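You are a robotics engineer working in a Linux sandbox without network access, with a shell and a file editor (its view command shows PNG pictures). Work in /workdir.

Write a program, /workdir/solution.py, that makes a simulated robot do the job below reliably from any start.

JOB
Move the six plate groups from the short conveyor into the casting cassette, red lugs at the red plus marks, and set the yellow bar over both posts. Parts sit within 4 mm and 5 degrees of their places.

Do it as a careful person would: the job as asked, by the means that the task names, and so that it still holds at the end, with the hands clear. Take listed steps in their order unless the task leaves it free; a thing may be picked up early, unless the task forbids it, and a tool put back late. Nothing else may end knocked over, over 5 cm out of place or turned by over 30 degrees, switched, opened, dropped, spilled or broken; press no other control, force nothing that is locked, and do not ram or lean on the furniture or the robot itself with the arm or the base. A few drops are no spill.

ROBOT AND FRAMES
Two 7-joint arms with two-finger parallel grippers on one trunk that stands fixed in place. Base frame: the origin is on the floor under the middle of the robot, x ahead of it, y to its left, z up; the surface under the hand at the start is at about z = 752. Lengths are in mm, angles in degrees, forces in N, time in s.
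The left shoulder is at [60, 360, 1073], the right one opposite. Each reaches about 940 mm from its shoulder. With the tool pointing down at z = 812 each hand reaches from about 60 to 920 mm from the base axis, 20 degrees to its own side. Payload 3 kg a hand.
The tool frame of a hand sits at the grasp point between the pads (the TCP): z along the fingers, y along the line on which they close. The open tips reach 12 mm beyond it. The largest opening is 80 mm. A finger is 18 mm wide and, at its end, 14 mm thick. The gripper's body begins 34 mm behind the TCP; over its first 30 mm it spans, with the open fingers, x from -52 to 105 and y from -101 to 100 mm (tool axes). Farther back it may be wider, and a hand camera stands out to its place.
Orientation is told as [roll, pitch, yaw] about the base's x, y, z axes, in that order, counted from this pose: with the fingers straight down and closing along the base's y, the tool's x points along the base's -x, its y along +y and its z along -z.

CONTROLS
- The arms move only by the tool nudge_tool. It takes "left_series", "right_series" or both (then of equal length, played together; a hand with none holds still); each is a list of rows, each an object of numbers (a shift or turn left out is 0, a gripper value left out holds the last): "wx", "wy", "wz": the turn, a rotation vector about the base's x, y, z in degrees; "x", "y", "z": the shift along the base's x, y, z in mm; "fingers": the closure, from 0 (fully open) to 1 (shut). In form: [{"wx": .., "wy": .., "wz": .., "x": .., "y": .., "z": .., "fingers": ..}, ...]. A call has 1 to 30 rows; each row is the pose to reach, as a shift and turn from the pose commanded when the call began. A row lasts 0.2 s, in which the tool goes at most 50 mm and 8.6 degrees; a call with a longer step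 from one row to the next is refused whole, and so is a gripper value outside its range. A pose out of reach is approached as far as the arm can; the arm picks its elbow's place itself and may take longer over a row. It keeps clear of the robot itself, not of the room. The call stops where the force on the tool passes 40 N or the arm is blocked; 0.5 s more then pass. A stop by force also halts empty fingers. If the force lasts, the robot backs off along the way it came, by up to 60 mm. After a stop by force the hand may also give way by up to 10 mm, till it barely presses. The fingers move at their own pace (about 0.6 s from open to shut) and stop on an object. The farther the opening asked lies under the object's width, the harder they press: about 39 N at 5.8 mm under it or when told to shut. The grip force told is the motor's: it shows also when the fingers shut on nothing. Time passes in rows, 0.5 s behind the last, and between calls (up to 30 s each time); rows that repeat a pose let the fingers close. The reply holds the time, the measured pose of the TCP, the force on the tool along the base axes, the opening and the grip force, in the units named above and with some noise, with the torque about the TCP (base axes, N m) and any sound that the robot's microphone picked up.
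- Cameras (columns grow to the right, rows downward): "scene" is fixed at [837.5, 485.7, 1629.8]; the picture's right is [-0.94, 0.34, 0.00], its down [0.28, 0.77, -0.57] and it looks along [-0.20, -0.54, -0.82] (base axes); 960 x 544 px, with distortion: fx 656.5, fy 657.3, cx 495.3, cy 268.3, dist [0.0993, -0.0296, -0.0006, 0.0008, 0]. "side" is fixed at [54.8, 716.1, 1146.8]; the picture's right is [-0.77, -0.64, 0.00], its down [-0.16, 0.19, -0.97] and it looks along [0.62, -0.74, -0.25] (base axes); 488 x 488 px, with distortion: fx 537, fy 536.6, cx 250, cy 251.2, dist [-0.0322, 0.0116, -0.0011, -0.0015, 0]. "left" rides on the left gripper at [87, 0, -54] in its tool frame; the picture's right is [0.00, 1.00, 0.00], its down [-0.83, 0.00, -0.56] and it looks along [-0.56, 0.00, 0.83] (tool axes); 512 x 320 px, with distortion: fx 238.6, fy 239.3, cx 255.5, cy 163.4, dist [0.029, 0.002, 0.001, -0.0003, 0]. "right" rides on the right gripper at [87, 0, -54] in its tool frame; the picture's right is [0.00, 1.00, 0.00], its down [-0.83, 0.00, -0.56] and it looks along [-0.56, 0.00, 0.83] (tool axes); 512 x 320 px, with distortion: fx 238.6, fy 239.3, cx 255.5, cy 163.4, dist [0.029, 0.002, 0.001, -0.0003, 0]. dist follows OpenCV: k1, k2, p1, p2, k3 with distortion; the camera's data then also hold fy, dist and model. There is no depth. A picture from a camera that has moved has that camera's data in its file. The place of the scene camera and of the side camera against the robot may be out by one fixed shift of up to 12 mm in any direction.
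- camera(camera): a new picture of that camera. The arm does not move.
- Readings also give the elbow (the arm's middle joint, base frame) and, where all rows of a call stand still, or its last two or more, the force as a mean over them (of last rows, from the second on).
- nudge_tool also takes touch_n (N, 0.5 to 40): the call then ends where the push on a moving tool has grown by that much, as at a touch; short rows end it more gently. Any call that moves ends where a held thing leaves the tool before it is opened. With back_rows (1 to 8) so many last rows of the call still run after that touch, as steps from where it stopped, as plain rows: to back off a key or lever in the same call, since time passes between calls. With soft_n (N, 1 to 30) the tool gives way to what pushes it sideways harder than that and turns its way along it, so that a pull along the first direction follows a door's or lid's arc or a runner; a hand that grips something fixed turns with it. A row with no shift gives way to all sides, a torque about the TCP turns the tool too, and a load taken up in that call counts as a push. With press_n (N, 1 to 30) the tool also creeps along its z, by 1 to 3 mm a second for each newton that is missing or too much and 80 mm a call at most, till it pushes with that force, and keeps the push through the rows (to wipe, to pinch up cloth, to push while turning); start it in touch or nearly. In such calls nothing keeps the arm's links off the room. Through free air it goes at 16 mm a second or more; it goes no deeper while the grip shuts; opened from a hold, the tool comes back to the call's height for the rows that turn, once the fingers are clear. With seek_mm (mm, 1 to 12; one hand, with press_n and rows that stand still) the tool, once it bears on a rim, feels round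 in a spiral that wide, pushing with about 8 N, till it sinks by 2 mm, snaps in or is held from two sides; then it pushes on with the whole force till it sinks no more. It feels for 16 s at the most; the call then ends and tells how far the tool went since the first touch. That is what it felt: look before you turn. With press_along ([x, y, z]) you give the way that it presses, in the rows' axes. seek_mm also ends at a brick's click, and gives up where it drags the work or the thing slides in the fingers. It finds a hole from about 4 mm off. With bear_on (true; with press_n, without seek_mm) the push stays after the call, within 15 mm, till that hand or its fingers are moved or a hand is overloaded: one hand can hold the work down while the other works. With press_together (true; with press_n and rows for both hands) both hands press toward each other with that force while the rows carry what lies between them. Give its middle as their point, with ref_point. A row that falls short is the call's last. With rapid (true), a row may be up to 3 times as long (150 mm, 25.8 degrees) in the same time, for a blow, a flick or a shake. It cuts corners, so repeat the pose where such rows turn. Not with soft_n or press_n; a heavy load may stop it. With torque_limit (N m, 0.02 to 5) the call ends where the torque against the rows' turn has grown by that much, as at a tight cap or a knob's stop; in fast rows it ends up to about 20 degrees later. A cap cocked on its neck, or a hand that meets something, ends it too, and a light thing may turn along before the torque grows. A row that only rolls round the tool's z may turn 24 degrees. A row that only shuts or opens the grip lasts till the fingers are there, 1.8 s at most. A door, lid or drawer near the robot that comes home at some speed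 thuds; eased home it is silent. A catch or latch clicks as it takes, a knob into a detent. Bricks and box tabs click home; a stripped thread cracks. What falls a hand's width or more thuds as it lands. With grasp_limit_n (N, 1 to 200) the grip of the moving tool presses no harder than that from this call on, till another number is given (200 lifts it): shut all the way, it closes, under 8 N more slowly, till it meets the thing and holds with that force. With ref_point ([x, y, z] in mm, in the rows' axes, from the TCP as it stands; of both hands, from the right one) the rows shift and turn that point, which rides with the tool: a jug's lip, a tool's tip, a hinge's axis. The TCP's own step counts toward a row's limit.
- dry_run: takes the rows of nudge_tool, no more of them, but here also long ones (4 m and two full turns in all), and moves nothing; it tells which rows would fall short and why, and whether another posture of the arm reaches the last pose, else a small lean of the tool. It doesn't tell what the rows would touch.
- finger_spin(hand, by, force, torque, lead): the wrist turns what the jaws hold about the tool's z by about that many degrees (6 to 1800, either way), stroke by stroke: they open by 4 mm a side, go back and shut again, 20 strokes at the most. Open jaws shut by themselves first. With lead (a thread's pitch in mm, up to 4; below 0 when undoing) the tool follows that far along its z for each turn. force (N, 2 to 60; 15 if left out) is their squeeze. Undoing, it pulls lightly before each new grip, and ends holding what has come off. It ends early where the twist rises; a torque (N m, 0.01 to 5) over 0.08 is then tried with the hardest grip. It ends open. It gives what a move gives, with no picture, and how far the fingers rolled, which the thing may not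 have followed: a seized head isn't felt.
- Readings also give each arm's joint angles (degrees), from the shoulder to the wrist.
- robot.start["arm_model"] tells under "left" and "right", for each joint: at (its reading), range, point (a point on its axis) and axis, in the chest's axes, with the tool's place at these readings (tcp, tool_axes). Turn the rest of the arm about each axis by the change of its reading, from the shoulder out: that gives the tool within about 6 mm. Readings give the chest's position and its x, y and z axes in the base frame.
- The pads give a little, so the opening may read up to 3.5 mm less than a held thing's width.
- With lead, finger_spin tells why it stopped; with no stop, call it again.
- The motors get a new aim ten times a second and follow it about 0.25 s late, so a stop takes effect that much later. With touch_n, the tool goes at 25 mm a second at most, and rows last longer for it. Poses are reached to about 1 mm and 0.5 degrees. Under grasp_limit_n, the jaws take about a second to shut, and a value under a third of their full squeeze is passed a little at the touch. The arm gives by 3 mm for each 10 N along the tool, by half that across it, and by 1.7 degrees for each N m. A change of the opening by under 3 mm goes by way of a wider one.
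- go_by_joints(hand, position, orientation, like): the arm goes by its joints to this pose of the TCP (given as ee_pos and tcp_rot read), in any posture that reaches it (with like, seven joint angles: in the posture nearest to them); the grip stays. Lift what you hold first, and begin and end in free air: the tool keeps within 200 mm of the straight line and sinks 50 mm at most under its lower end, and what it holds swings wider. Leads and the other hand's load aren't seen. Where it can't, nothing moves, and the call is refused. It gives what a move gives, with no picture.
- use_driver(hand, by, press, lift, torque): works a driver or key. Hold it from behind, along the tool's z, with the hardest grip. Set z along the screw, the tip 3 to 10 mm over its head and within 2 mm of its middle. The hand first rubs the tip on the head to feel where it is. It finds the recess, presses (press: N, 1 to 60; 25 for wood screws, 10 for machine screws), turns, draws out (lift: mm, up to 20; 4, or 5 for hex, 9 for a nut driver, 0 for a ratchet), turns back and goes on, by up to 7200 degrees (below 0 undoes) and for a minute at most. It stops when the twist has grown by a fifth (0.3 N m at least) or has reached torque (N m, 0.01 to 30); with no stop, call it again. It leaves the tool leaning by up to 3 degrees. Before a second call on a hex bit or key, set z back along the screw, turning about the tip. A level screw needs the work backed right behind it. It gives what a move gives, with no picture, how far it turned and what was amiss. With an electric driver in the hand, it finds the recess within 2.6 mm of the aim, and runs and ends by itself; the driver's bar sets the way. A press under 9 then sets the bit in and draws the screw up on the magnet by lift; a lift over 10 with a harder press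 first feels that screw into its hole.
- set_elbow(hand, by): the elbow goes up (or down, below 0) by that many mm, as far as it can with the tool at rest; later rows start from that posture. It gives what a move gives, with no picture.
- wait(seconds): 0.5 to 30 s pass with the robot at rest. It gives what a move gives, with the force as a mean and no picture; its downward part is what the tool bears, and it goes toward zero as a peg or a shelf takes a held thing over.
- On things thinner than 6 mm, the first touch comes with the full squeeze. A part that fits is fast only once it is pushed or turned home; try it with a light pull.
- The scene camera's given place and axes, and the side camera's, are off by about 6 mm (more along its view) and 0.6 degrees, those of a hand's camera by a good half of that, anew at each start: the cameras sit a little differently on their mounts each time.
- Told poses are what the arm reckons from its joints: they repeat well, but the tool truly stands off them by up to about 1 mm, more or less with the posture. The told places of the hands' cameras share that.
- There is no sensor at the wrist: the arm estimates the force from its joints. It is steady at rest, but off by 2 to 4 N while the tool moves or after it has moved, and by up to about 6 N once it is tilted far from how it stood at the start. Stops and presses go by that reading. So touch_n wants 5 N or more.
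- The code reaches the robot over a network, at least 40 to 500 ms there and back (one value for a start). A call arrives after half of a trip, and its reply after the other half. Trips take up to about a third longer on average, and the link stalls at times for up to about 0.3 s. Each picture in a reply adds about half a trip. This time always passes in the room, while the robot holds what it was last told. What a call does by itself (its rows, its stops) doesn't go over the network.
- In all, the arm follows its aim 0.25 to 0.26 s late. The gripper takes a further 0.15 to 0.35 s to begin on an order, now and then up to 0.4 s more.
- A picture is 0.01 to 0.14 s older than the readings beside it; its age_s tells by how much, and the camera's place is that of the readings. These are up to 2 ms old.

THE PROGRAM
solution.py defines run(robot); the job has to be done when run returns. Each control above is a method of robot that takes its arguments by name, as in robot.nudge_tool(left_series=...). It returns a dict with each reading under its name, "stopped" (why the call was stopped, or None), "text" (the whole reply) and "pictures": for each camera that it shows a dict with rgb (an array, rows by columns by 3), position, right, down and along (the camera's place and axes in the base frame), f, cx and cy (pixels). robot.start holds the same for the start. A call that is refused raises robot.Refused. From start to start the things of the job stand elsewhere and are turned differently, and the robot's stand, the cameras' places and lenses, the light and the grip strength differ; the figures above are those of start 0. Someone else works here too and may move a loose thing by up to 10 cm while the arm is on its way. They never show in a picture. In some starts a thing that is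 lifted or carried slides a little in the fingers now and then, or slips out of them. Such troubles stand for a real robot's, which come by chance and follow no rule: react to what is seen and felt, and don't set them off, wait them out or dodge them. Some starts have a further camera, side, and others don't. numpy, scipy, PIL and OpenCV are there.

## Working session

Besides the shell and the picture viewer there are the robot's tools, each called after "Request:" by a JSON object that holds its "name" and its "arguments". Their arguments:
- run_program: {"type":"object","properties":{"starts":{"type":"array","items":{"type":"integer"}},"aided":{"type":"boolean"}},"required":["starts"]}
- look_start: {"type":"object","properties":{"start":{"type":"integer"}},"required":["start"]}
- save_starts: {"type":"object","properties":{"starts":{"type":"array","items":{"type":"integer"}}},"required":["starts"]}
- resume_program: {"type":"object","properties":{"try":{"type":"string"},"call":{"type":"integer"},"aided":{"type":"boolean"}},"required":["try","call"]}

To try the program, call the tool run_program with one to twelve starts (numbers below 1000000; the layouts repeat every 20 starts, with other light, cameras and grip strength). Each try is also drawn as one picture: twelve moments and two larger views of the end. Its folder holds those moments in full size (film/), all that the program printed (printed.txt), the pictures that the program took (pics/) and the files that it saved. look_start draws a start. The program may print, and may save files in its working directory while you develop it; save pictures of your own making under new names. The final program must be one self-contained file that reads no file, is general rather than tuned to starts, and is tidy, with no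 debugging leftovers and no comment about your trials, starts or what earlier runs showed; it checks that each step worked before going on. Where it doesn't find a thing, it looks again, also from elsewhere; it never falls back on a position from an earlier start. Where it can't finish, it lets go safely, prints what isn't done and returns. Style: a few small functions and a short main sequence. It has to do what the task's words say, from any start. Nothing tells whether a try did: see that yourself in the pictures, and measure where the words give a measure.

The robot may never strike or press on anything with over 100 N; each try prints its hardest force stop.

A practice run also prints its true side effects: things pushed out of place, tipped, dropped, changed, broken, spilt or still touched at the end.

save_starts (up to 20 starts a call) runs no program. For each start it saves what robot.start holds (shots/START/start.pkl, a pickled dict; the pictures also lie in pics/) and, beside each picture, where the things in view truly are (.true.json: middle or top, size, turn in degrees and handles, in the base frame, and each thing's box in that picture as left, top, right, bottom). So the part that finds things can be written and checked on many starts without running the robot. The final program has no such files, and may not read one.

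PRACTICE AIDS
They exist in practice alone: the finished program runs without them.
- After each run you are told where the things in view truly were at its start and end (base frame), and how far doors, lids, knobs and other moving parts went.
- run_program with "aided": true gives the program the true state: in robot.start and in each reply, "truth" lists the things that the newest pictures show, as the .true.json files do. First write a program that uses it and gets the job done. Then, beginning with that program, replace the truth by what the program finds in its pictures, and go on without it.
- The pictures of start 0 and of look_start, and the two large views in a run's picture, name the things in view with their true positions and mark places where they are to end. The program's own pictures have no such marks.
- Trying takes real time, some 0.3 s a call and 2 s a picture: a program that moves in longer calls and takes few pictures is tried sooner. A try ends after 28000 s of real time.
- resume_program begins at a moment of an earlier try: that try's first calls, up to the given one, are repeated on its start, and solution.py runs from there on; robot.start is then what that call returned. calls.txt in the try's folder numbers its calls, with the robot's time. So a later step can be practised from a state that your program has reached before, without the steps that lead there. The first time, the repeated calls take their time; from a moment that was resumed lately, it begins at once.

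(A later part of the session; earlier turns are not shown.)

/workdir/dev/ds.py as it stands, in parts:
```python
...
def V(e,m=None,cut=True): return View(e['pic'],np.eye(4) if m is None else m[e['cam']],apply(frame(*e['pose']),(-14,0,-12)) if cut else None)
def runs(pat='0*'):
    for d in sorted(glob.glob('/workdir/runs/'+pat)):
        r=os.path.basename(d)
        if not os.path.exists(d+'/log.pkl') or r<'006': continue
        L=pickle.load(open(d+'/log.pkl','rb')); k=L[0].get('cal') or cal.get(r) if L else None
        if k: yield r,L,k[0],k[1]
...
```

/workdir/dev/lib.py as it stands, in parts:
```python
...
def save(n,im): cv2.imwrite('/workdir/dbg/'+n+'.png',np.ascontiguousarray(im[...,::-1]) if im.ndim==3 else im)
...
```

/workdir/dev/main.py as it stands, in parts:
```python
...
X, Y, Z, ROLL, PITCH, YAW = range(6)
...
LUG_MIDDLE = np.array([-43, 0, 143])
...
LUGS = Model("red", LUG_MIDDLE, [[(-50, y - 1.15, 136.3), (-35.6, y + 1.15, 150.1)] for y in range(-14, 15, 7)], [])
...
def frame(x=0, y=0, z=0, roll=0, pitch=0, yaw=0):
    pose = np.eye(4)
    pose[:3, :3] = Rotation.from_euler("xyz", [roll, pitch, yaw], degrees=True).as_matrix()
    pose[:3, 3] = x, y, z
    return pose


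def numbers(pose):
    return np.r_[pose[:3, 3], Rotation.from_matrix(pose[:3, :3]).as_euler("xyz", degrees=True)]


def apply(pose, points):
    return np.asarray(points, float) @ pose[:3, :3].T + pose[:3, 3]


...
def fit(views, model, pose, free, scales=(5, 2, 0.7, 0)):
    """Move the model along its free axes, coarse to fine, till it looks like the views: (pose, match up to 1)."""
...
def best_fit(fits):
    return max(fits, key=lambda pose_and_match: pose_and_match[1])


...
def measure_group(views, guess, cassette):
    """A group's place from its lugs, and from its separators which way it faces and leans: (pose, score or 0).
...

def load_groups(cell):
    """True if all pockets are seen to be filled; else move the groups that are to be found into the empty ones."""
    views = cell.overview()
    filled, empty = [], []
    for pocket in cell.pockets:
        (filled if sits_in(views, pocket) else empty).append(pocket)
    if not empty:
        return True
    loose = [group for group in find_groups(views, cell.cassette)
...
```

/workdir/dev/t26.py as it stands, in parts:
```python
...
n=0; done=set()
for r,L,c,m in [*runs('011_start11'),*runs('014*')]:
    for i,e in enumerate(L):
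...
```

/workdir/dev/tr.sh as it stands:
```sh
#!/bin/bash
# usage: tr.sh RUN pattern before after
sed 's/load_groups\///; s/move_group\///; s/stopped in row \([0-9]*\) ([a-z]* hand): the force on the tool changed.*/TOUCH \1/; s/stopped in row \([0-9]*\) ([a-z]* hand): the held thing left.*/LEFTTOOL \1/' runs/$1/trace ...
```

Request:
{"name": "run_program", "arguments": {"starts": [0,1,12], "aided": true}}

```text
start 0: the program ran to its end; ended at 1328 s after 389 calls; force stops 0; side effects: none; picture: runs/015_start0/film.png
truly, at the start (base frame, mm): red-tipped plate group middle [765.0, 250.0, 873.0], turned 0.0 degrees; red-tipped plate group middle [765.0, 150.0, 873.0], turned 0.0 degrees; red-tipped plate group middle [765.0, 50.0, 873.0], turned 0.0 degrees; red-tipped plate group middle [762.0, -49.0, 873.0], turned 1.0 degrees; red-tipped plate group middle [765.0, -150.0, 873.0], turned 0.0 degrees; red-tipped plate group middle [765.0, -250.0, 873.0], turned 0.0 degrees; hold-down bar middle [440.0, -13.0, 766.0], turned -92.0 degrees; cell link middle [575.0, 495.0, 751.0], turned 0.0 degrees; cell link middle [575.0, 545.0, 751.0], turned 0.0 degrees; cell link middle [575.0, 595.0, 751.0], turned 0.0 degrees; motorcycle battery cover middle [695.0, 595.0, 753.0], turned -90.0 degrees; leaflet middle [976.0, 0.0, 1073.0], turned -90.0 degrees; blue lead middle [590.0, -522.0, 749.0]; blue connector middle [725.0, -520.0, 756.0], turned 180.0 degrees; cell link middle [575.0, 645.0, 751.0], turned 0.0 degrees
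truly, at the end (base frame, mm): red-tipped plate group middle [576.0, 201.0, 827.0], turned 0.0 degrees; red-tipped plate group middle [574.0, 121.0, 827.0], turned 180.0 degrees; red-tipped plate group middle [574.0, 41.0, 827.0], turned 0.0 degrees; red-tipped plate group middle [576.0, -41.0, 827.0], turned 180.0 degrees; red-tipped plate group middle [574.0, -120.0, 827.0], turned 0.0 degrees; red-tipped plate group middle [576.0, -200.0, 827.0], turned 180.0 degrees; hold-down bar middle [575.0, 0.0, 914.0], turned -90.0 degrees; blue connector middle [455.0, -520.0, 756.0], turned 0.0 degrees; red connector middle [445.0, -575.0, 756.0], turned 0.0 degrees; push-in vent plug middle [480.0, 633.0, 758.0], turned -90.0 degrees
Looking again: the right hand was stopped: DROP by the wrapper
Looking again: the right hand was stopped: DROP by the wrapper
Looking again: the left hand was stopped: DROP by the wrapper
Looking again: the looks at a group do not agree
Looking again: the looks at a group do not agree
Looking again: the looks at a group do not agree
Looking again: the left hand was stopped: DROP by the wrapper
Looking again: the left hand was stopped: DROP by the wrapper
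Looking again: the right hand was stopped: DROP by the wrapper
Looking again: the looks at a group do not agree
Done: six groups sit in the cassette and the bar lies over both posts.
cpu 359 pictures 112

start 1: the program ran to its end; ended at 1166 s after 328 calls; force stops 0; side effects: none; picture: runs/015_start1/film.png
truly, at the start (base frame, mm): red-tipped plate group middle [665.0, 100.0, 873.0], turned 0.0 degrees; red-tipped plate group middle [665.0, 0.0, 873.0], turned 0.0 degrees; red-tipped plate group middle [665.0, -100.0, 873.0], turned 0.0 degrees; red-tipped plate group middle [663.0, -199.0, 873.0], turned 0.0 degrees; red-tipped plate group middle [665.0, -300.0, 873.0], turned 0.0 degrees; red-tipped plate group middle [665.0, -400.0, 873.0], turned 0.0 degrees; hold-down bar middle [346.0, -185.0, 766.0], turned -88.0 degrees; leaflet middle [879.0, -142.0, 1073.0], turned -90.0 degrees; cell link middle [475.0, 345.0, 751.0], turned 0.0 degrees; blue connector middle [355.0, -670.0, 756.0], turned 0.0 degrees
truly, at the end (base frame, mm): red-tipped plate group middle [665.0, 103.0, 874.0], turned -1.0 degrees; red-tipped plate group middle [560.0, 36.0, 871.0], turned -1.0 degrees; red-tipped plate group middle [665.0, -100.0, 873.0], turned 0.0 degrees; red-tipped plate group middle [476.0, -191.0, 827.0], turned -180.0 degrees; red-tipped plate group middle [665.0, -300.0, 873.0], turned 0.0 degrees; red-tipped plate group middle [476.0, -351.0, 827.0], turned -180.0 degrees; hold-down bar middle [305.0, -188.0, 766.0], turned -90.0 degrees; push-in vent plug middle [380.0, 483.0, 758.0], turned -90.0 degrees; cell link middle [475.0, 495.0, 751.0], turned 0.0 degrees; cell link middle [475.0, 545.0, 751.0], turned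 0.0 degrees; cell link middle [475.0, 445.0, 751.0], turned 0.0 degrees
Looking again: the right hand was stopped: DROP by the wrapper
Looking again: the right hand was stopped: DROP by the wrapper
Looking again: the left hand was stopped: DROP by the wrapper
Looking again: a group is not where it was
Looking again: a group is not where it was
Looking again: a group is not where it was
Looking again: a group is not where it was
Looking again: a group is not where it was
Looking again: a group is not where it was
Looking again: a group is not where it was
Looking again: a group is not where it was
Looking again: a group is not where it was
Looking again: a group is not where it was
Looking again: a group is not where it was
Not done: not all groups sit in the cassette, and the bar is not set.
cpu 512 pictures 103

start 12: the program ran to its end; ended at 954 s after 251 calls; force stops 1, the hardest at 41 N; side effects: none; picture: runs/015_start12/film.png
truly, at the start (base frame, mm): red-tipped plate group middle [765.0, 100.0, 873.0], turned 0.0 degrees; red-tipped plate group middle [765.0, 0.0, 873.0], turned 0.0 degrees; red-tipped plate group middle [768.0, -92.0, 873.0], turned -87.0 degrees; red-tipped plate group middle [765.0, -200.0, 873.0], turned 0.0 degrees; red-tipped plate group middle [765.0, -300.0, 873.0], turned 0.0 degrees; red-tipped plate group middle [767.0, -412.0, 873.0], turned -88.0 degrees; hold-down bar middle [442.0, -184.0, 766.0], turned -91.0 degrees; cell link middle [575.0, 345.0, 751.0], turned 0.0 degrees
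truly, at the end (base frame, mm): red-tipped plate group middle [765.0, 100.0, 873.0], turned 0.0 degrees; red-tipped plate group middle [576.0, -29.0, 827.0], turned 180.0 degrees; red-tipped plate group middle [688.0, -117.0, 859.0], turned -90.0 degrees; red-tipped plate group middle [765.0, -200.0, 873.0], turned 0.0 degrees; red-tipped plate group middle [541.0, -192.0, 853.0], turned 180.0 degrees; red-tipped plate group middle [767.0, -412.0, 873.0], turned -88.0 degrees; hold-down bar middle [407.0, -182.0, 766.0], turned -90.0 degrees; push-in vent plug middle [480.0, 483.0, 758.0], turned -90.0 degrees
Looking again: the right hand was stopped: DROP by the wrapper
Looking again: the left hand was stopped: DROP by the wrapper
Looking again: not all six groups are to be seen
Looking again: the right hand was stopped: DROP by the wrapper
Looking again: the right hand was stopped: stopped in row 6 (right hand): the force on the tool passed its limit at 41 N (the readings are from after the stop); the commanded pose is now the measured one
Looking again: not all six groups are to be seen
Looking again: not all six groups are to be seen
Looking again: not all six groups are to be seen
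Looking again: not all six groups are to be seen
Looking again: not all six groups are to be seen
Looking again: not all six groups are to be seen
Looking again: not all six groups are to be seen
Looking again: not all six groups are to be seen
Looking again: not all six groups are to be seen
Not done: not all groups sit in the cassette, and the bar is not set.
cpu 428 pictures 78
```

```bash
cd /workdir && dev/tr.sh 015_start1 "DROP at|truth.*plat|group .*pick_group" | tail -60; echo; dev/tr.sh 015_start0 "DROP at|truth.*plat|group .*pick_group" | grep -B3 -A8 DROP | head -90
```

```text
   group pick_group/measure_group 1.39 centre [663.8, -199.0, 873.7] [0.0, 0.0, 0.1]
--
   DROP at [ 92. -49. 239.]
--
   group pick_group/measure_group 1.35 centre [587.0, -202.4, 887.0] [0.5, -10.1, 1.9]
--
   group pick_group/measure_group 1.34 centre [570.7, -204.1, 875.8] [-0.1, 4.1, 1.4]
--
   group pick_group/measure_group 1.35 centre [588.5, -202.2, 887.9] [0.5, -11.2, 1.9]
--
   group pick_group/measure_group 1.34 centre [584.3, -203.0, 884.3] [0.2, -7.2, 1.7]
--
   group pick_group/measure_group 1.39 centre [666.3, -400.1, 872.7] [0.0, 0.0, 0.1]
--
   DROP at [  72. -217.  215.]
--
   group pick_group/measure_group 1.29 centre [552.3, -360.8, 880.5] [0.0, 0.0, 15.5]
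--
   group pick_group/measure_group 1.40 centre [665.4, -0.5, 873.2] [0.0, 0.0, 0.1]
--
   DROP at [ 83. 146. 234.]
--
   group pick_group/measure_group 1.05 centre [571.0, 114.9, 885.4] [10.0, -27.7, 29.5]
--
   group pick_group/measure_group 1.11 centre [525.6, 114.7, 861.6] [4.7, -2.1, 69.9]
--
   group pick_group/measure_group 1.15 centre [562.1, 110.6, 879.5] [6.6, -19.4, 32.2]
--
   group pick_group/measure_group 1.12 centre [498.2, 70.7, 847.5] [-13.7, 25.0, -122.7]
--
   group pick_group/measure_group 1.14 centre [569.1, 113.3, 889.0] [7.4, -28.0, 30.5]
--
   group pick_group/measure_group 1.11 centre [526.0, 116.0, 861.8] [5.2, -2.7, 70.4]
--
   group pick_group/measure_group 1.14 centre [557.8, 119.3, 888.1] [14.7, -23.4, 32.1]
--
   group pick_group/measure_group 1.13 centre [512.7, 74.3, 845.0] [-5.3, 31.2, -123.3]
--
   group pick_group/measure_group 1.14 centre [561.9, 110.8, 880.5] [6.9, -20.0, 31.7]
--
   group pick_group/measure_group 1.10 centre [504.6, 71.2, 845.7] [-9.5, 26.2, -124.4]

   group pick_group/measure_group 1.38 centre [762.9, -48.0, 872.5] [0.0, 0.0, 1.3]
--
   DROP at [ 85. -48. 239.]
--
   group pick_group/measure_group 1.34 centre [679.3, -46.4, 877.4] [0.0, 0.0, 0.3]
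--
   group pick_group/measure_group 1.39 centre [766.5, -249.1, 872.2] [0.0, 0.0, -0.2]
--
   DROP at [  67. -206.  205.]
--
   group pick_group/measure_group 1.27 centre [641.4, -209.1, 876.9] [0.0, 0.0, 15.4]
--
   group pick_group/measure_group 1.35 centre [766.1, 148.6, 873.3] [0.0, 0.0, -1.2]
--
   DROP at [106. 148. 239.]
--
   group pick_group/measure_group 1.35 centre [711.6, 149.1, 884.1] [0.1, -8.2, -1.9]
--
   group pick_group/measure_group 1.34 centre [703.0, 148.6, 877.2] [0.0, 0.0, -2.6]
--
   group pick_group/measure_group 1.34 centre [713.1, 146.9, 884.2] [-1.0, -8.9, -2.4]
--
   group pick_group/measure_group 1.35 centre [703.0, 148.8, 877.6] [0.0, 0.0, -2.5]
--
--
   group pick_group/measure_group 1.37 centre [766.3, 49.4, 873.3] [0.0, 0.0, 0.2]
--
   DROP at [ 85.  49. 239.]
--
   group pick_group/measure_group 1.33 centre [669.1, 48.6, 878.4] [0.0, 0.0, -0.3]
--
   group pick_group/measure_group 1.36 centre [766.0, 249.8, 873.3] [0.0, 0.0, 0.6]
--
   DROP at [106. 250. 245.]
--
   group pick_group/measure_group 1.27 centre [651.1, 243.3, 864.6] [1.1, -13.4, -5.6]
--
   group pick_group/measure_group 1.27 centre [654.3, 244.5, 869.4] [1.3, -16.9, -4.0]
--
   group pick_group/measure_group 1.38 centre [766.0, -149.1, 872.8] [0.0, 0.0, 0.1]
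--
   DROP at [  78. -145.  224.]
--
   group pick_group/measure_group 1.35 centre [678.8, -148.4, 885.7] [-1.6, -9.6, 5.2]
--
   group pick_group/measure_group 1.32 centre [667.7, -146.9, 877.9] [0.0, 0.0, 5.5]
--
   group pick_group/measure_group 1.34 centre [678.5, -148.6, 885.7] [-1.6, -9.5, 4.6]
--
   group pick_group/measure_group 1.33 centre [667.5, -147.1, 878.2] [0.0, 0.0, 5.4]
```

View /workdir/runs/015_start1/film.png

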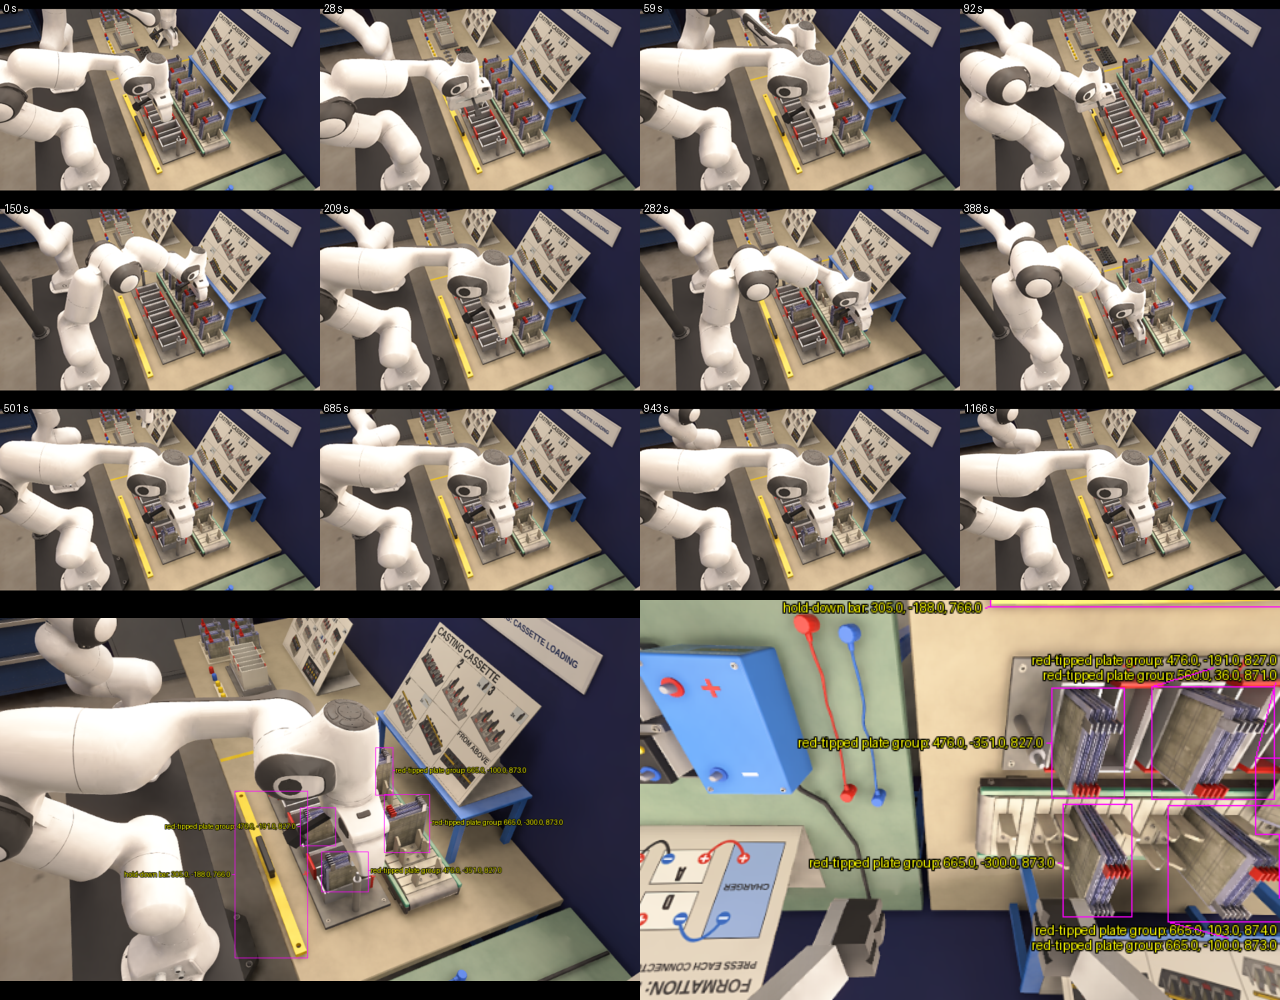

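View /workdir/runs/015_start12/film.png

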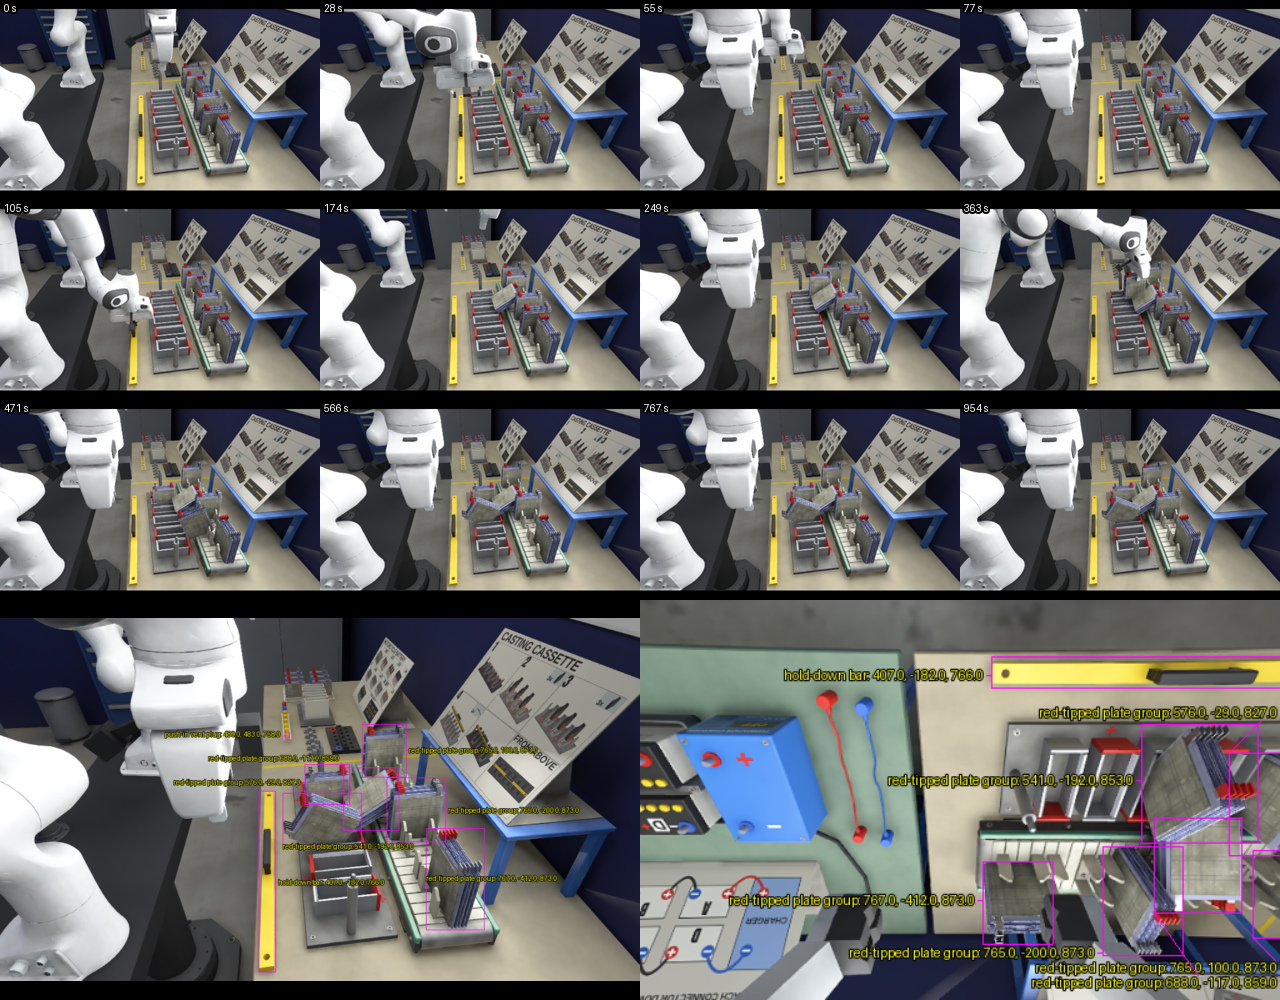

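```bash
cd /workdir && cat dev/ds.py; cat > dev/t27.py <<'E'
from ds import *
import main
def strays(c,es):
    TT={tuple(t['centre']):t for e in es for t in e['truth'] if 'plate group' in t['name']}.values()
    return [t for t in TT if not ((abs((p:=apply(inv(c),t['centre']))[0]-190)<15 and t['tilt']<2) or (abs(p[0])<5 and abs(p[2]-75)<3))]
n=0; done=set()
for r,L,c,m in [*runs('011_start11'),*runs('012*'),*runs('013*'),*runs('014*'),*runs('015*')]:
    for i,e in enumerate(L):
        if not(e['tag'].endswith('pick_group') and L[i-1]['tag']=='load_groups'): continue
        for t in strays(c,[e]):
            g0=frame(*e['pose'])@frame(45,0,-202)
            if norm(apply(g0,(0,0,75.5))-t['centre'])>70: continue
            key=(r,tuple(t['centre']))
            if key in done: continue
            done.add(key); n+=1
            if n%2!=int(sys.argv[1]): continue
            O=[V(x,m) for x in L[i-4:i]]; C=[V(e,m)]; out=''
            for views in O,C,O+C:
                g,s=measure_group(views,g0,c)
                out+=f" | {s:.2f} e{norm(apply(g,(0,0,75.5))-t['centre']):4.1f} y{round((numbers(g)[5]-t['yaw']+180)%360-180):4d} r{numbers(g)[3]:3.0f} p{numbers(g)[4]:3.0f}"
            print(r[1:].replace('start',''),i,'tilt',t['tilt'],out,flush=True)
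E
cd dev; (OMP_NUM_THREADS=1 timeout 560 python t27.py 0 > /tmp/a0 2>&1 & OMP_NUM_THREADS=1 timeout 560 python t27.py 1 > /tmp/a1 2>&1; wait); sort /tmp/a0 /tmp/a1
```

```text
import pickle,sys,time,glob,os; sys.path.insert(0,'/workdir/dev')
from main import *
import main
np.set_printoptions(suppress=True,linewidth=200)
cal=pickle.load(open('/workdir/dev/cal.pkl','rb'))
def V(e,m=None,cut=True): return View(e['pic'],np.eye(4) if m is None else m[e['cam']],apply(frame(*e['pose']),(-14,0,-12)) if cut else None)
def runs(pat='0*'):
    for d in sorted(glob.glob('/workdir/runs/'+pat)):
        r=os.path.basename(d)
        if not os.path.exists(d+'/log.pkl') or r<'006': continue
        L=pickle.load(open(d+'/log.pkl','rb')); k=L[0].get('cal') or cal.get(r) if L else None
        if k: yield r,L,k[0],k[1]
def bar_truth(e):
    t=[t for t in e['truth'] or [] if 'hold' in t['name']]
    return t and t[0]['tilt']<2 and frame(*t[0]['centre'],yaw=t[0]['yaw'])@frame(z=-26)
11_11 44 tilt 0  | 1.31 e10.3 y   0 r -3 p  7 | 1.25 e 1.2 y   1 r  0 p  0 | 1.24 e 8.4 y   0 r -2 p  6
11_11 56 tilt 0  | 1.36 e 7.2 y  -1 r -3 p  5 | 1.27 e 0.9 y   0 r  0 p  0 | 1.25 e 1.6 y   0 r  0 p  0
11_11 62 tilt 0  | 1.31 e 1.9 y  -1 r  0 p  0 | 1.26 e 1.1 y   0 r  0 p  0 | 1.24 e 1.2 y   0 r  0 p  0
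11_11 74 tilt 0  | 1.31 e10.0 y  -1 r -2 p  7 | 1.22 e 1.0 y   0 r  0 p  0 | 1.23 e11.6 y  -1 r -2 p  8
11_11 86 tilt 0  | 1.31 e 7.7 y  -2 r -2 p  6 | 1.25 e 1.2 y   0 r  0 p  0 | 1.25 e 1.4 y   0 r  0 p  0
11_11 98 tilt 0  | 1.30 e 2.3 y  -1 r  0 p  0 | 1.26 e 1.5 y  -1 r  0 p  0 | 1.24 e 1.6 y  -1 r  0 p  0
14_0 21 tilt 3  | 1.40 e 4.4 y  -1 r  0 p  0 | 1.35 e 1.8 y   0 r -0 p  4 | 1.39 e 4.4 y   0 r  0 p  0
14_0 31 tilt 4  | 1.32 e 9.9 y   2 r  3 p  9 | 1.28 e 1.6 y   0 r  1 p  4 | 1.29 e 7.8 y   0 r  2 p  9
14_0 39 tilt 2  | 1.28 e 3.6 y   0 r  0 p  0 | 1.34 e 3.9 y  -1 r  0 p  0 | 1.31 e 3.5 y  -1 r  0 p  0
14_0 51 tilt 3  | 1.38 e 5.4 y   0 r  0 p  0 | 1.34 e14.6 y   0 r  0 p -7 | 1.37 e 5.0 y   0 r  0 p  0
14_0 60 tilt 21  | 1.29 e 7.5 y   1 r -3 p-15 | 1.21 e49.5 y  -1 r -0 p 17 | 1.22 e 6.8 y   0 r  1 p-16
14_1 21 tilt 3  | 1.40 e 4.6 y   0 r  0 p  0 | 1.36 e 5.6 y   0 r  0 p  0 | 1.38 e 5.2 y   0 r  0 p  0
14_1 29 tilt 4  | 1.30 e 8.9 y   2 r  2 p  9 | 1.31 e 0.6 y   1 r  1 p  4 | 1.27 e 6.8 y   1 r  1 p  9
14_1 37 tilt 35  | 1.33 e 5.1 y   1 r-38 p -3 | 1.10 e84.1 y  35 r  5 p-27 | 1.31 e 6.3 y  -2 r-38 p -4
14_3 21 tilt 2  | 1.41 e 3.9 y   0 r  0 p  0 | 1.35 e 4.0 y   0 r  0 p  0 | 1.38 e 4.0 y   0 r  0 p  0
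14_3 29 tilt 3  | 1.30 e 4.5 y   3 r  2 p  5 | 1.33 e 4.4 y  -1 r  0 p  0 | 1.29 e 5.0 y   0 r  1 p  6
14_3 38 tilt 3  | 1.33 e 4.4 y   0 r  0 p  0 | 1.34 e 1.7 y   0 r -0 p  4 | 1.34 e 4.8 y   0 r  0 p  0
14_3 49 tilt 14  | 1.31 e 6.0 y   0 r  2 p-10 | 1.22 e 2.7 y  -1 r  1 p-15 | 1.26 e 1.2 y   0 r  1 p-13
14_3 60 tilt 3  | 1.39 e 4.6 y   1 r  0 p  0 | 1.31 e16.5 y   0 r  0 p -8 | 1.38 e 5.0 y   0 r  0 p  0
14_3 65 tilt 3  | 1.39 e 4.3 y  -1 r  0 p  0 | 1.33 e16.8 y   0 r -0 p -9 | 1.38 e 4.8 y   0 r  0 p  0
14_3 74 tilt 3  | 1.31 e 4.4 y   0 r  0 p  0 | 1.35 e 4.7 y   0 r  0 p  0 | 1.33 e 4.7 y   0 r  0 p  0
15_0 21 tilt 3  | 1.40 e 4.2 y   0 r  0 p  0 | 1.34 e 4.6 y   0 r  0 p  0 | 1.39 e 4.2 y   0 r  0 p  0
15_0 29 tilt 0  | 1.33 e10.3 y   1 r  1 p  6 | 1.26 e 1.0 y   0 r  0 p  0 | 1.29 e 8.4 y   1 r -0 p  6
15_0 37 tilt 2  | 1.27 e 3.5 y   0 r  0 p  0 | 1.35 e14.9 y   0 r -0 p -8 | 1.30 e 3.5 y   0 r  0 p  0
15_0 71 tilt 3  | 1.39 e 4.6 y   1 r  0 p  0 | 1.33 e17.2 y   0 r  1 p -9 | 1.37 e 4.8 y   0 r  0 p  0
15_0 80 tilt 13  | 1.29 e 6.4 y   0 r  1 p -9 | 1.27 e 5.8 y  -1 r  1 p-13 | 1.23 e 6.1 y   0 r  2 p -9
15_0 91 tilt 3  | 1.29 e 4.2 y  -2 r  0 p  0 | 1.35 e18.9 y  -1 r -2 p-10 | 1.34 e 4.9 y   0 r  0 p  0
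15_1 21 tilt 3  | 1.39 e 4.5 y  -1 r  0 p  0 | 1.36 e19.5 y   0 r  1 p-10 | 1.38 e 5.0 y   0 r  0 p  0
15_1 33 tilt 4  | 1.31 e 7.8 y   2 r  2 p  9 | 1.29 e 6.3 y   1 r  0 p  0 | 1.27 e 5.9 y   1 r  1 p  8
15_1 42 tilt 30  | 1.26 e 4.8 y   0 r-27 p -2 | 1.04 e80.5 y  33 r  8 p-26 | 0.00 e87.0 y  17 r 29 p-26
15_12 30 tilt 3  | 1.31 e 5.7 y  -3 r -3 p  5 | 1.35 e 3.5 y  -1 r  0 p  0 | 1.29 e 3.8 y  -1 r  0 p  0
15_12 39 tilt 23  | 1.28 e 5.3 y   0 r -1 p-18 | 1.35 e 2.3 y   0 r  1 p-23 | 1.30 e 4.5 y   0 r -0 p-20
```

```bash
cd /workdir/dev && cat > t28.py <<'E'
from ds import *
from PIL import Image
S=[('014_start0',51),('014_start0',60),('014_start1',37),('015_start1',21),('015_start0',37),('015_start12',39)]
ims=[]
for r,i in S:
    L=pickle.load(open(f'/workdir/runs/{r}/log.pkl','rb')); ims.append(cv2.resize(L[i]['pic']['rgb'][:,106:406],None,fx=1.7,fy=1.7,interpolation=cv2.INTER_CUBIC))
Image.fromarray(np.vstack([np.hstack(ims[:3]),np.hstack(ims[3:])])).save('/workdir/dbg/m.png')
E
python t28.py
```

```text
(no output)
```

View /workdir/dbg/m.png

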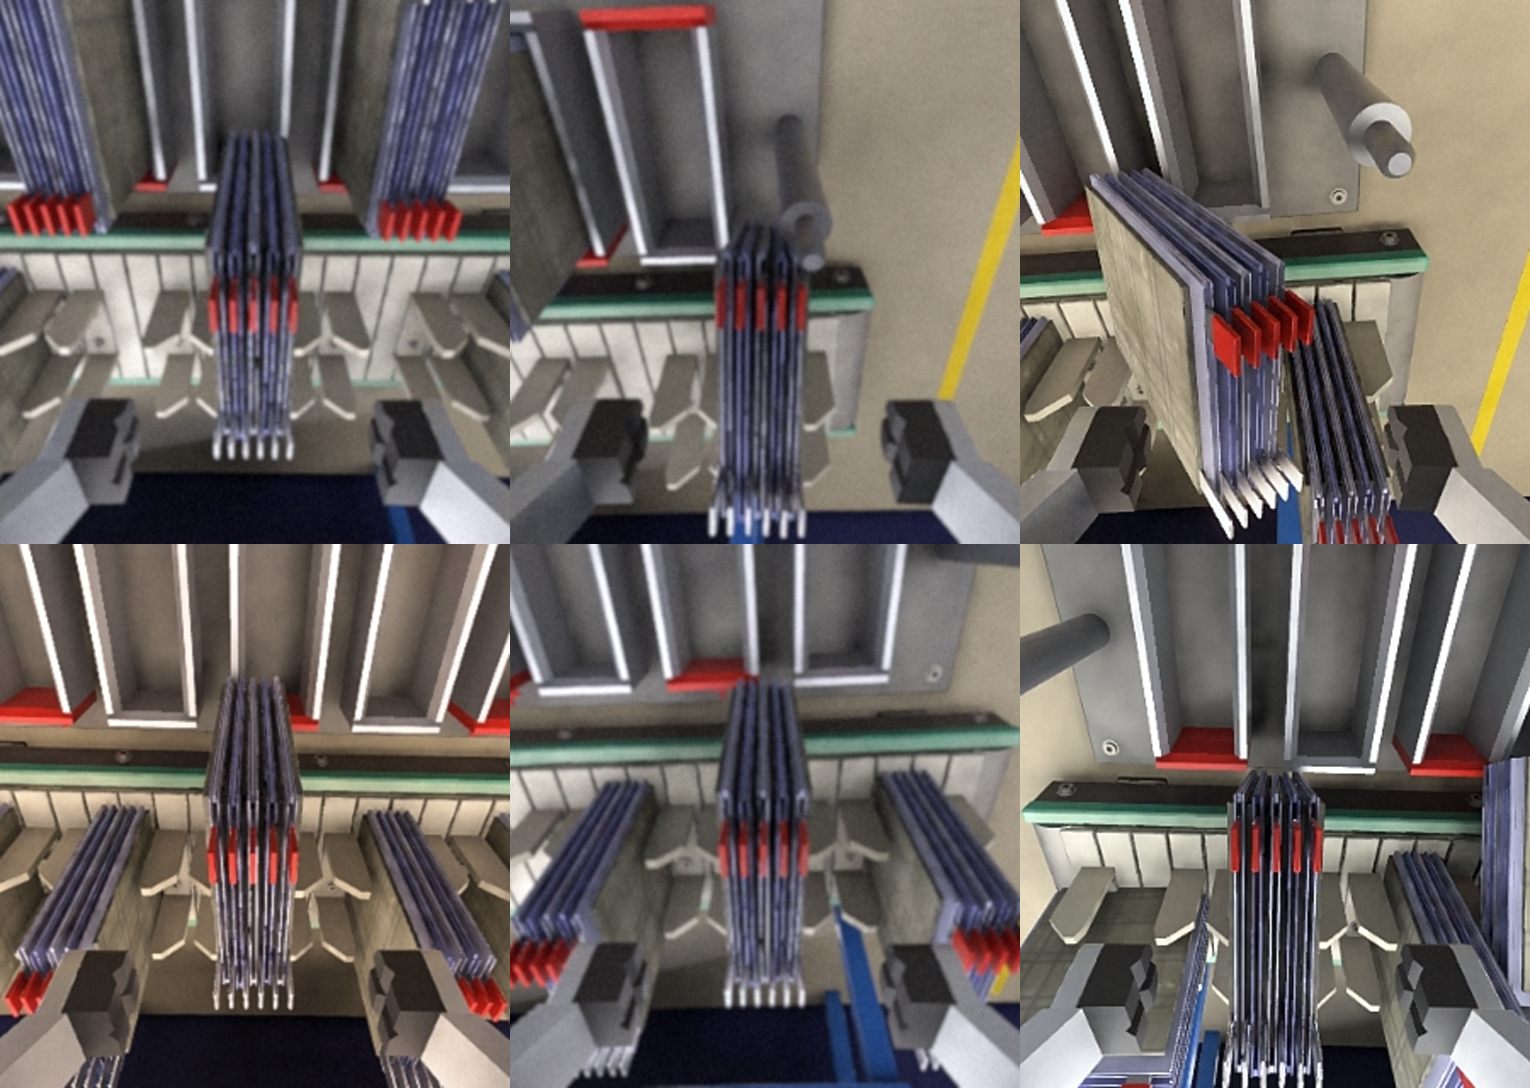

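```bash
cd /workdir/dev && cat > t29.py <<'E'
# collect strays with true poses
from ds import *
def strays(c,es):
    TT={tuple(t['centre']):t for e in es for t in e['truth'] if 'plate group' in t['name']}.values()
    return [t for t in TT if not ((abs((p:=apply(inv(c),t['centre']))[0]-190)<15 and t['tilt']<2) or (abs(p[0])<5 and abs(p[2]-75)<3))]
done=set(); out=[]
for r,L,c,m in [*runs('011*'),*runs('014*'),*runs('015*')]:
    for i,e in enumerate(L):
        if not(e['tag'].endswith('pick_group') and L[i-1]['tag']=='load_groups'): continue
        for t in strays(c,[e]):
            g0=frame(*e['pose'])@frame(45,0,-202)
            if norm(apply(g0,(0,0,75.5))-t['centre'])>70: continue
            key=(r,tuple(t['centre']))
            if key in done: continue
            done.add(key)
            O=[V(x,m) for x in L[i-4:i]]; C=[V(e,m)]; k=t['tilt']
            def P(a): return frame(*t['centre'],a[0],a[1],t['yaw'])@frame(z=-75.5)
            g,s=best_fit(fit(O+C,LUGS,P((k*np.cos(a),k*np.sin(a))),(X,Y,Z,YAW),scales=(5,2,0)) for a in np.arange(4)*np.pi/2)
            lug=apply(g,LUG_MIDDLE)
            a=least_squares(lambda a:np.r_[apply(P(a),LUG_MIDDLE)-lug,2*(np.hypot(*a)-k)],numbers(g)[3:5]+.1).x
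            print(r,i,k,a.round(1),round(s,2),(apply(P(a),LUG_MIDDLE)-lug).round(1),flush=True)
            out.append(dict(r=r,i=i,es=L[i-4:i+1],m=m,c=c,true=frame(*lug,*numbers(P(a))[3:])@frame(*-LUG_MIDDLE)))
pickle.dump(out,open('strays.pkl','wb'))
E
timeout 550 python t29.py
```

```text
011_start11 44 0 [-0.1 -0. ] 0.92 [ 0.4 -0.1 -0.5]
011_start11 56 0 [-0.2 -0.1] 0.87 [ 1.  -0.6 -1. ]
011_start11 62 0 [-0.2 -0.1] 0.9 [ 0.7 -0.5 -0.6]
011_start11 74 0 [-0.2 -0.1] 0.89 [ 0.7 -0.3 -0.5]
011_start11 86 0 [-0.3  0. ] 0.87 [ 0.7 -0.9 -0.6]
011_start11 98 0 [-0.4  0.1] 0.9 [ 0.6 -1.3 -0.8]
014_start0 21 3 [-0.8  2.9] 0.97 [ 0.2 -0.  -0.5]
014_start0 31 4 [-0.1  3.9] 0.96 [ 0.4  0.1 -0.5]
014_start0 39 2 [-0.1  2.2] 0.92 [-0.4  0.  -0.3]
014_start0 51 3 [0.8 3. ] 0.94 [ 0.6  0.1 -1.8]
014_start0 60 21 [  1.2 -20.8] 0.9 [-0.4 -0.  -0.5]
014_start1 21 3 [0.3 3.2] 0.97 [-0.1  0.1 -1.1]
014_start1 29 4 [1.3 3.9] 0.93 [ 0.2  0.2 -1.1]
014_start1 37 35 [-34.6  -4.6] 0.96 [ 0.6 -0.2 -0.7]
014_start3 21 2 [-0.1  2.2] 0.97 [-0.  -0.  -1.3]
014_start3 29 3 [-0.2  3. ] 0.94 [ 0.7  0.2 -1.4]
014_start3 38 3 [-1.3  2.9] 0.95 [-0.5 -0.2 -0. ]
014_start3 49 14 [  1.5 -13.8] 0.94 [-0.3  0.  -0.3]
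014_start3 60 3 [0.4 3.1] 0.96 [ 0.3  0.1 -1.4]
014_start3 65 3 [0.5 3. ] 0.96 [ 0.5  0.2 -1.4]
014_start3 74 3 [0.1 3.1] 0.94 [ 0.5 -0.  -1.2]
015_start0 21 3 [-0.3  3. ] 0.97 [ 0.1  0.  -0.1]
015_start0 29 0 [-0.1  0.1] 0.96 [ 0.3 -0.2 -0.7]
015_start0 37 2 [0.5 2.1] 0.92 [-0.1  0.1 -0.7]
015_start0 71 3 [0.1 3.2] 0.95 [-0.4  0.  -0.3]
015_start0 80 13 [  4.5 -12.2] 0.89 [ 0.3  0.  -0.4]
015_start0 91 3 [-0.6  3.1] 0.95 [-0.7 -0.2  0.5]
015_start1 21 3 [0.4 3.1] 0.97 [ 0.1  0.1 -1. ]
015_start1 33 4 [1.1 4. ] 0.93 [ 0.4  0.3 -1.6]
015_start1 42 30 [-29.8  -3.7] 0.95 [ 0.2 -0.1 -0.2]
015_start12 30 3 [-1.2  2.7] 0.9 [-0.   0.1  0.2]
015_start12 39 23 [ -1.4 -23.1] 0.94 [-0.3 -0.   0.7]
```

```bash
cd /workdir/dev && cat > t30.py <<'E'
from ds import *
import main
D=pickle.load(open('strays.pkl','rb'))
flanks=[[(-54,y-1,3),(54,y+1,126)] for y in(-18,18)]
neg=[[(35.6,y-1.15,126),(50,y+1.15,150)] for y in np.arange(-17.5,18,7)]
def setch(v,e,k):
    r,g,b=np.moveaxis(e['pic']['rgb'][:v.chroma['red'].shape[0]].astype(np.float32),2,0); light=(r+g+b)/3+20
    v.chroma['blue']={'bg':b-g,'bmax':b-np.maximum(r,g),'bmean':b-(r+g)/2,'hue':100*(b-np.maximum(r,g))/light,'huep':np.clip(100*(b-np.maximum(r,g))/light,0,30),'bmaxp':np.clip(b-np.maximum(r,g),0,40)}[k]; return v
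base=main.SEPARATORS
variants=[(ch,h,sc) for ch in('bg','bmax','hue','huep','bmaxp') for h in('','f','fn') for sc in [(3,2)]]
for n,(ch,h,sc) in enumerate(variants):
    if n%2!=int(sys.argv[1]): continue
    main.SEPARATORS=M=base._replace(hiding=base.hiding+(flanks if 'f' in h else [])+(neg if 'n' in h else []))
    res={}
    for d in D:
        O=[setch(V(e,d['m']),e,ch) for e in d['es'][:4]]; e=d['es'][4]; C=[setch(V(e,d['m']),e,ch)]; Cf=[setch(V(e,d['m'],cut=False),e,ch)]
        for name,views in ('O',O),('C',C),('Cf',Cf):
            p,s=fit(views,M,d['true'],(ROLL,PITCH),scales=sc); res.setdefault(name,[]).append(np.r_[numbers(inv(d['true'])@p)[3:5],s])
    print(ch,h,sc,' | '.join(f"{k} roll {np.abs(v:=np.array(v))[:,0].mean():.1f}/{np.abs(v)[:,0].max():.1f} pitch {np.abs(v)[:,1].mean():.1f}/{np.abs(v)[:,1].max():.1f} s {v[:,2].mean():.2f}/{v[:,2].min():.2f}" for k,v in res.items()) if 0 else ' | '.join("%s roll %.1f/%.1f pitch %.1f/%.1f s %.2f/%.2f"%(k,abs(np.array(v))[:,0].mean(),abs(np.array(v))[:,0].max(),abs(np.array(v))[:,1].mean(),abs(np.array(v))[:,1].max(),np.array(v)[:,2].mean(),np.array(v)[:,2].min()) for k,v in res.items()),flush=True)
E
sed -i "s/print(ch,h,sc,' | '.join(f\".*if 0 else /print(ch,h,sc,/" t30.py
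(OMP_NUM_THREADS=1 timeout 560 python t30.py 0 > /tmp/a0 2>&1 & OMP_NUM_THREADS=1 timeout 560 python t30.py 1 > /tmp/a1 2>&1; wait); sort /tmp/a0 /tmp/a1
```

```text
bg  (3, 2) O roll 1.0/2.7 pitch 1.6/4.6 s 0.73/0.58 | C roll 0.7/2.9 pitch 0.8/3.1 s 0.72/0.57 | Cf roll 0.8/3.8 pitch 1.1/8.1 s 0.67/0.14
bg f (3, 2) O roll 3.1/10.9 pitch 1.0/2.2 s 0.30/0.08 | C roll 0.5/1.9 pitch 1.4/2.4 s 0.37/0.12 | Cf roll 0.6/3.2 pitch 1.1/4.9 s 0.42/0.10
bg fn (3, 2) O roll 3.5/9.4 pitch 0.8/2.5 s 0.32/0.08 | C roll 0.4/1.9 pitch 1.4/2.4 s 0.37/0.12 | Cf roll 0.6/4.2 pitch 1.6/5.2 s 0.40/0.07
bmax  (3, 2) O roll 2.1/8.0 pitch 1.0/3.7 s 0.39/0.29 | C roll 1.3/6.6 pitch 2.5/7.7 s 0.41/0.28 | Cf roll 0.8/4.7 pitch 1.0/3.8 s 0.34/0.06
bmax f (3, 2) O roll 3.2/7.4 pitch 1.2/5.4 s 0.14/0.05 | C roll 0.3/2.6 pitch 0.8/2.8 s 0.20/0.09 | Cf roll 0.5/3.8 pitch 0.9/3.4 s 0.22/0.07
bmax fn (3, 2) O roll 3.2/7.3 pitch 1.2/5.8 s 0.14/0.05 | C roll 0.3/2.6 pitch 0.8/2.8 s 0.20/0.09 | Cf roll 0.6/4.4 pitch 1.3/3.4 s 0.20/0.05
bmaxp  (3, 2) O roll 1.8/6.9 pitch 1.2/3.6 s 0.64/0.29 | C roll 0.5/1.4 pitch 1.2/3.8 s 0.57/0.24 | Cf roll 0.6/2.4 pitch 1.9/9.9 s 0.53/0.16
bmaxp f (3, 2) O roll 4.5/13.7 pitch 1.4/4.7 s 0.26/0.07 | C roll 0.9/5.3 pitch 2.2/6.7 s 0.35/0.08 | Cf roll 1.0/8.0 pitch 1.9/10.8 s 0.40/0.21
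bmaxp fn (3, 2) O roll 4.9/11.9 pitch 1.3/4.6 s 0.29/0.09 | C roll 0.9/5.3 pitch 2.2/7.4 s 0.35/0.08 | Cf roll 1.0/9.9 pitch 2.5/12.8 s 0.37/0.17
hue  (3, 2) O roll 2.3/8.1 pitch 1.1/4.0 s 0.35/0.25 | C roll 1.1/5.1 pitch 1.9/7.1 s 0.43/0.30 | Cf roll 0.7/3.4 pitch 1.0/2.8 s 0.34/0.10
hue f (3, 2) O roll 2.4/7.1 pitch 1.0/5.1 s 0.13/0.06 | C roll 0.3/1.4 pitch 0.6/2.8 s 0.23/0.06 | Cf roll 0.5/1.9 pitch 0.9/2.9 s 0.24/0.08
hue fn (3, 2) O roll 2.6/7.3 pitch 1.0/5.2 s 0.13/0.05 | C roll 0.3/1.4 pitch 0.6/2.8 s 0.24/0.06 | Cf roll 0.6/2.8 pitch 1.4/4.0 s 0.22/0.07
huep  (3, 2) O roll 1.7/7.3 pitch 1.2/4.1 s 0.65/0.28 | C roll 0.4/1.7 pitch 1.3/4.1 s 0.62/0.21 | Cf roll 0.5/2.0 pitch 1.5/6.2 s 0.57/0.22
huep f (3, 2) O roll 4.1/12.4 pitch 1.3/5.0 s 0.28/0.10 | C roll 0.9/4.6 pitch 2.3/6.9 s 0.43/0.09 | Cf roll 0.7/3.5 pitch 1.5/7.7 s 0.44/0.10
huep fn (3, 2) O roll 4.3/12.1 pitch 1.4/5.1 s 0.30/0.10 | C roll 0.9/4.6 pitch 2.4/7.3 s 0.43/0.09 | Cf roll 1.0/7.2 pitch 2.5/9.3 s 0.43/0.13
```

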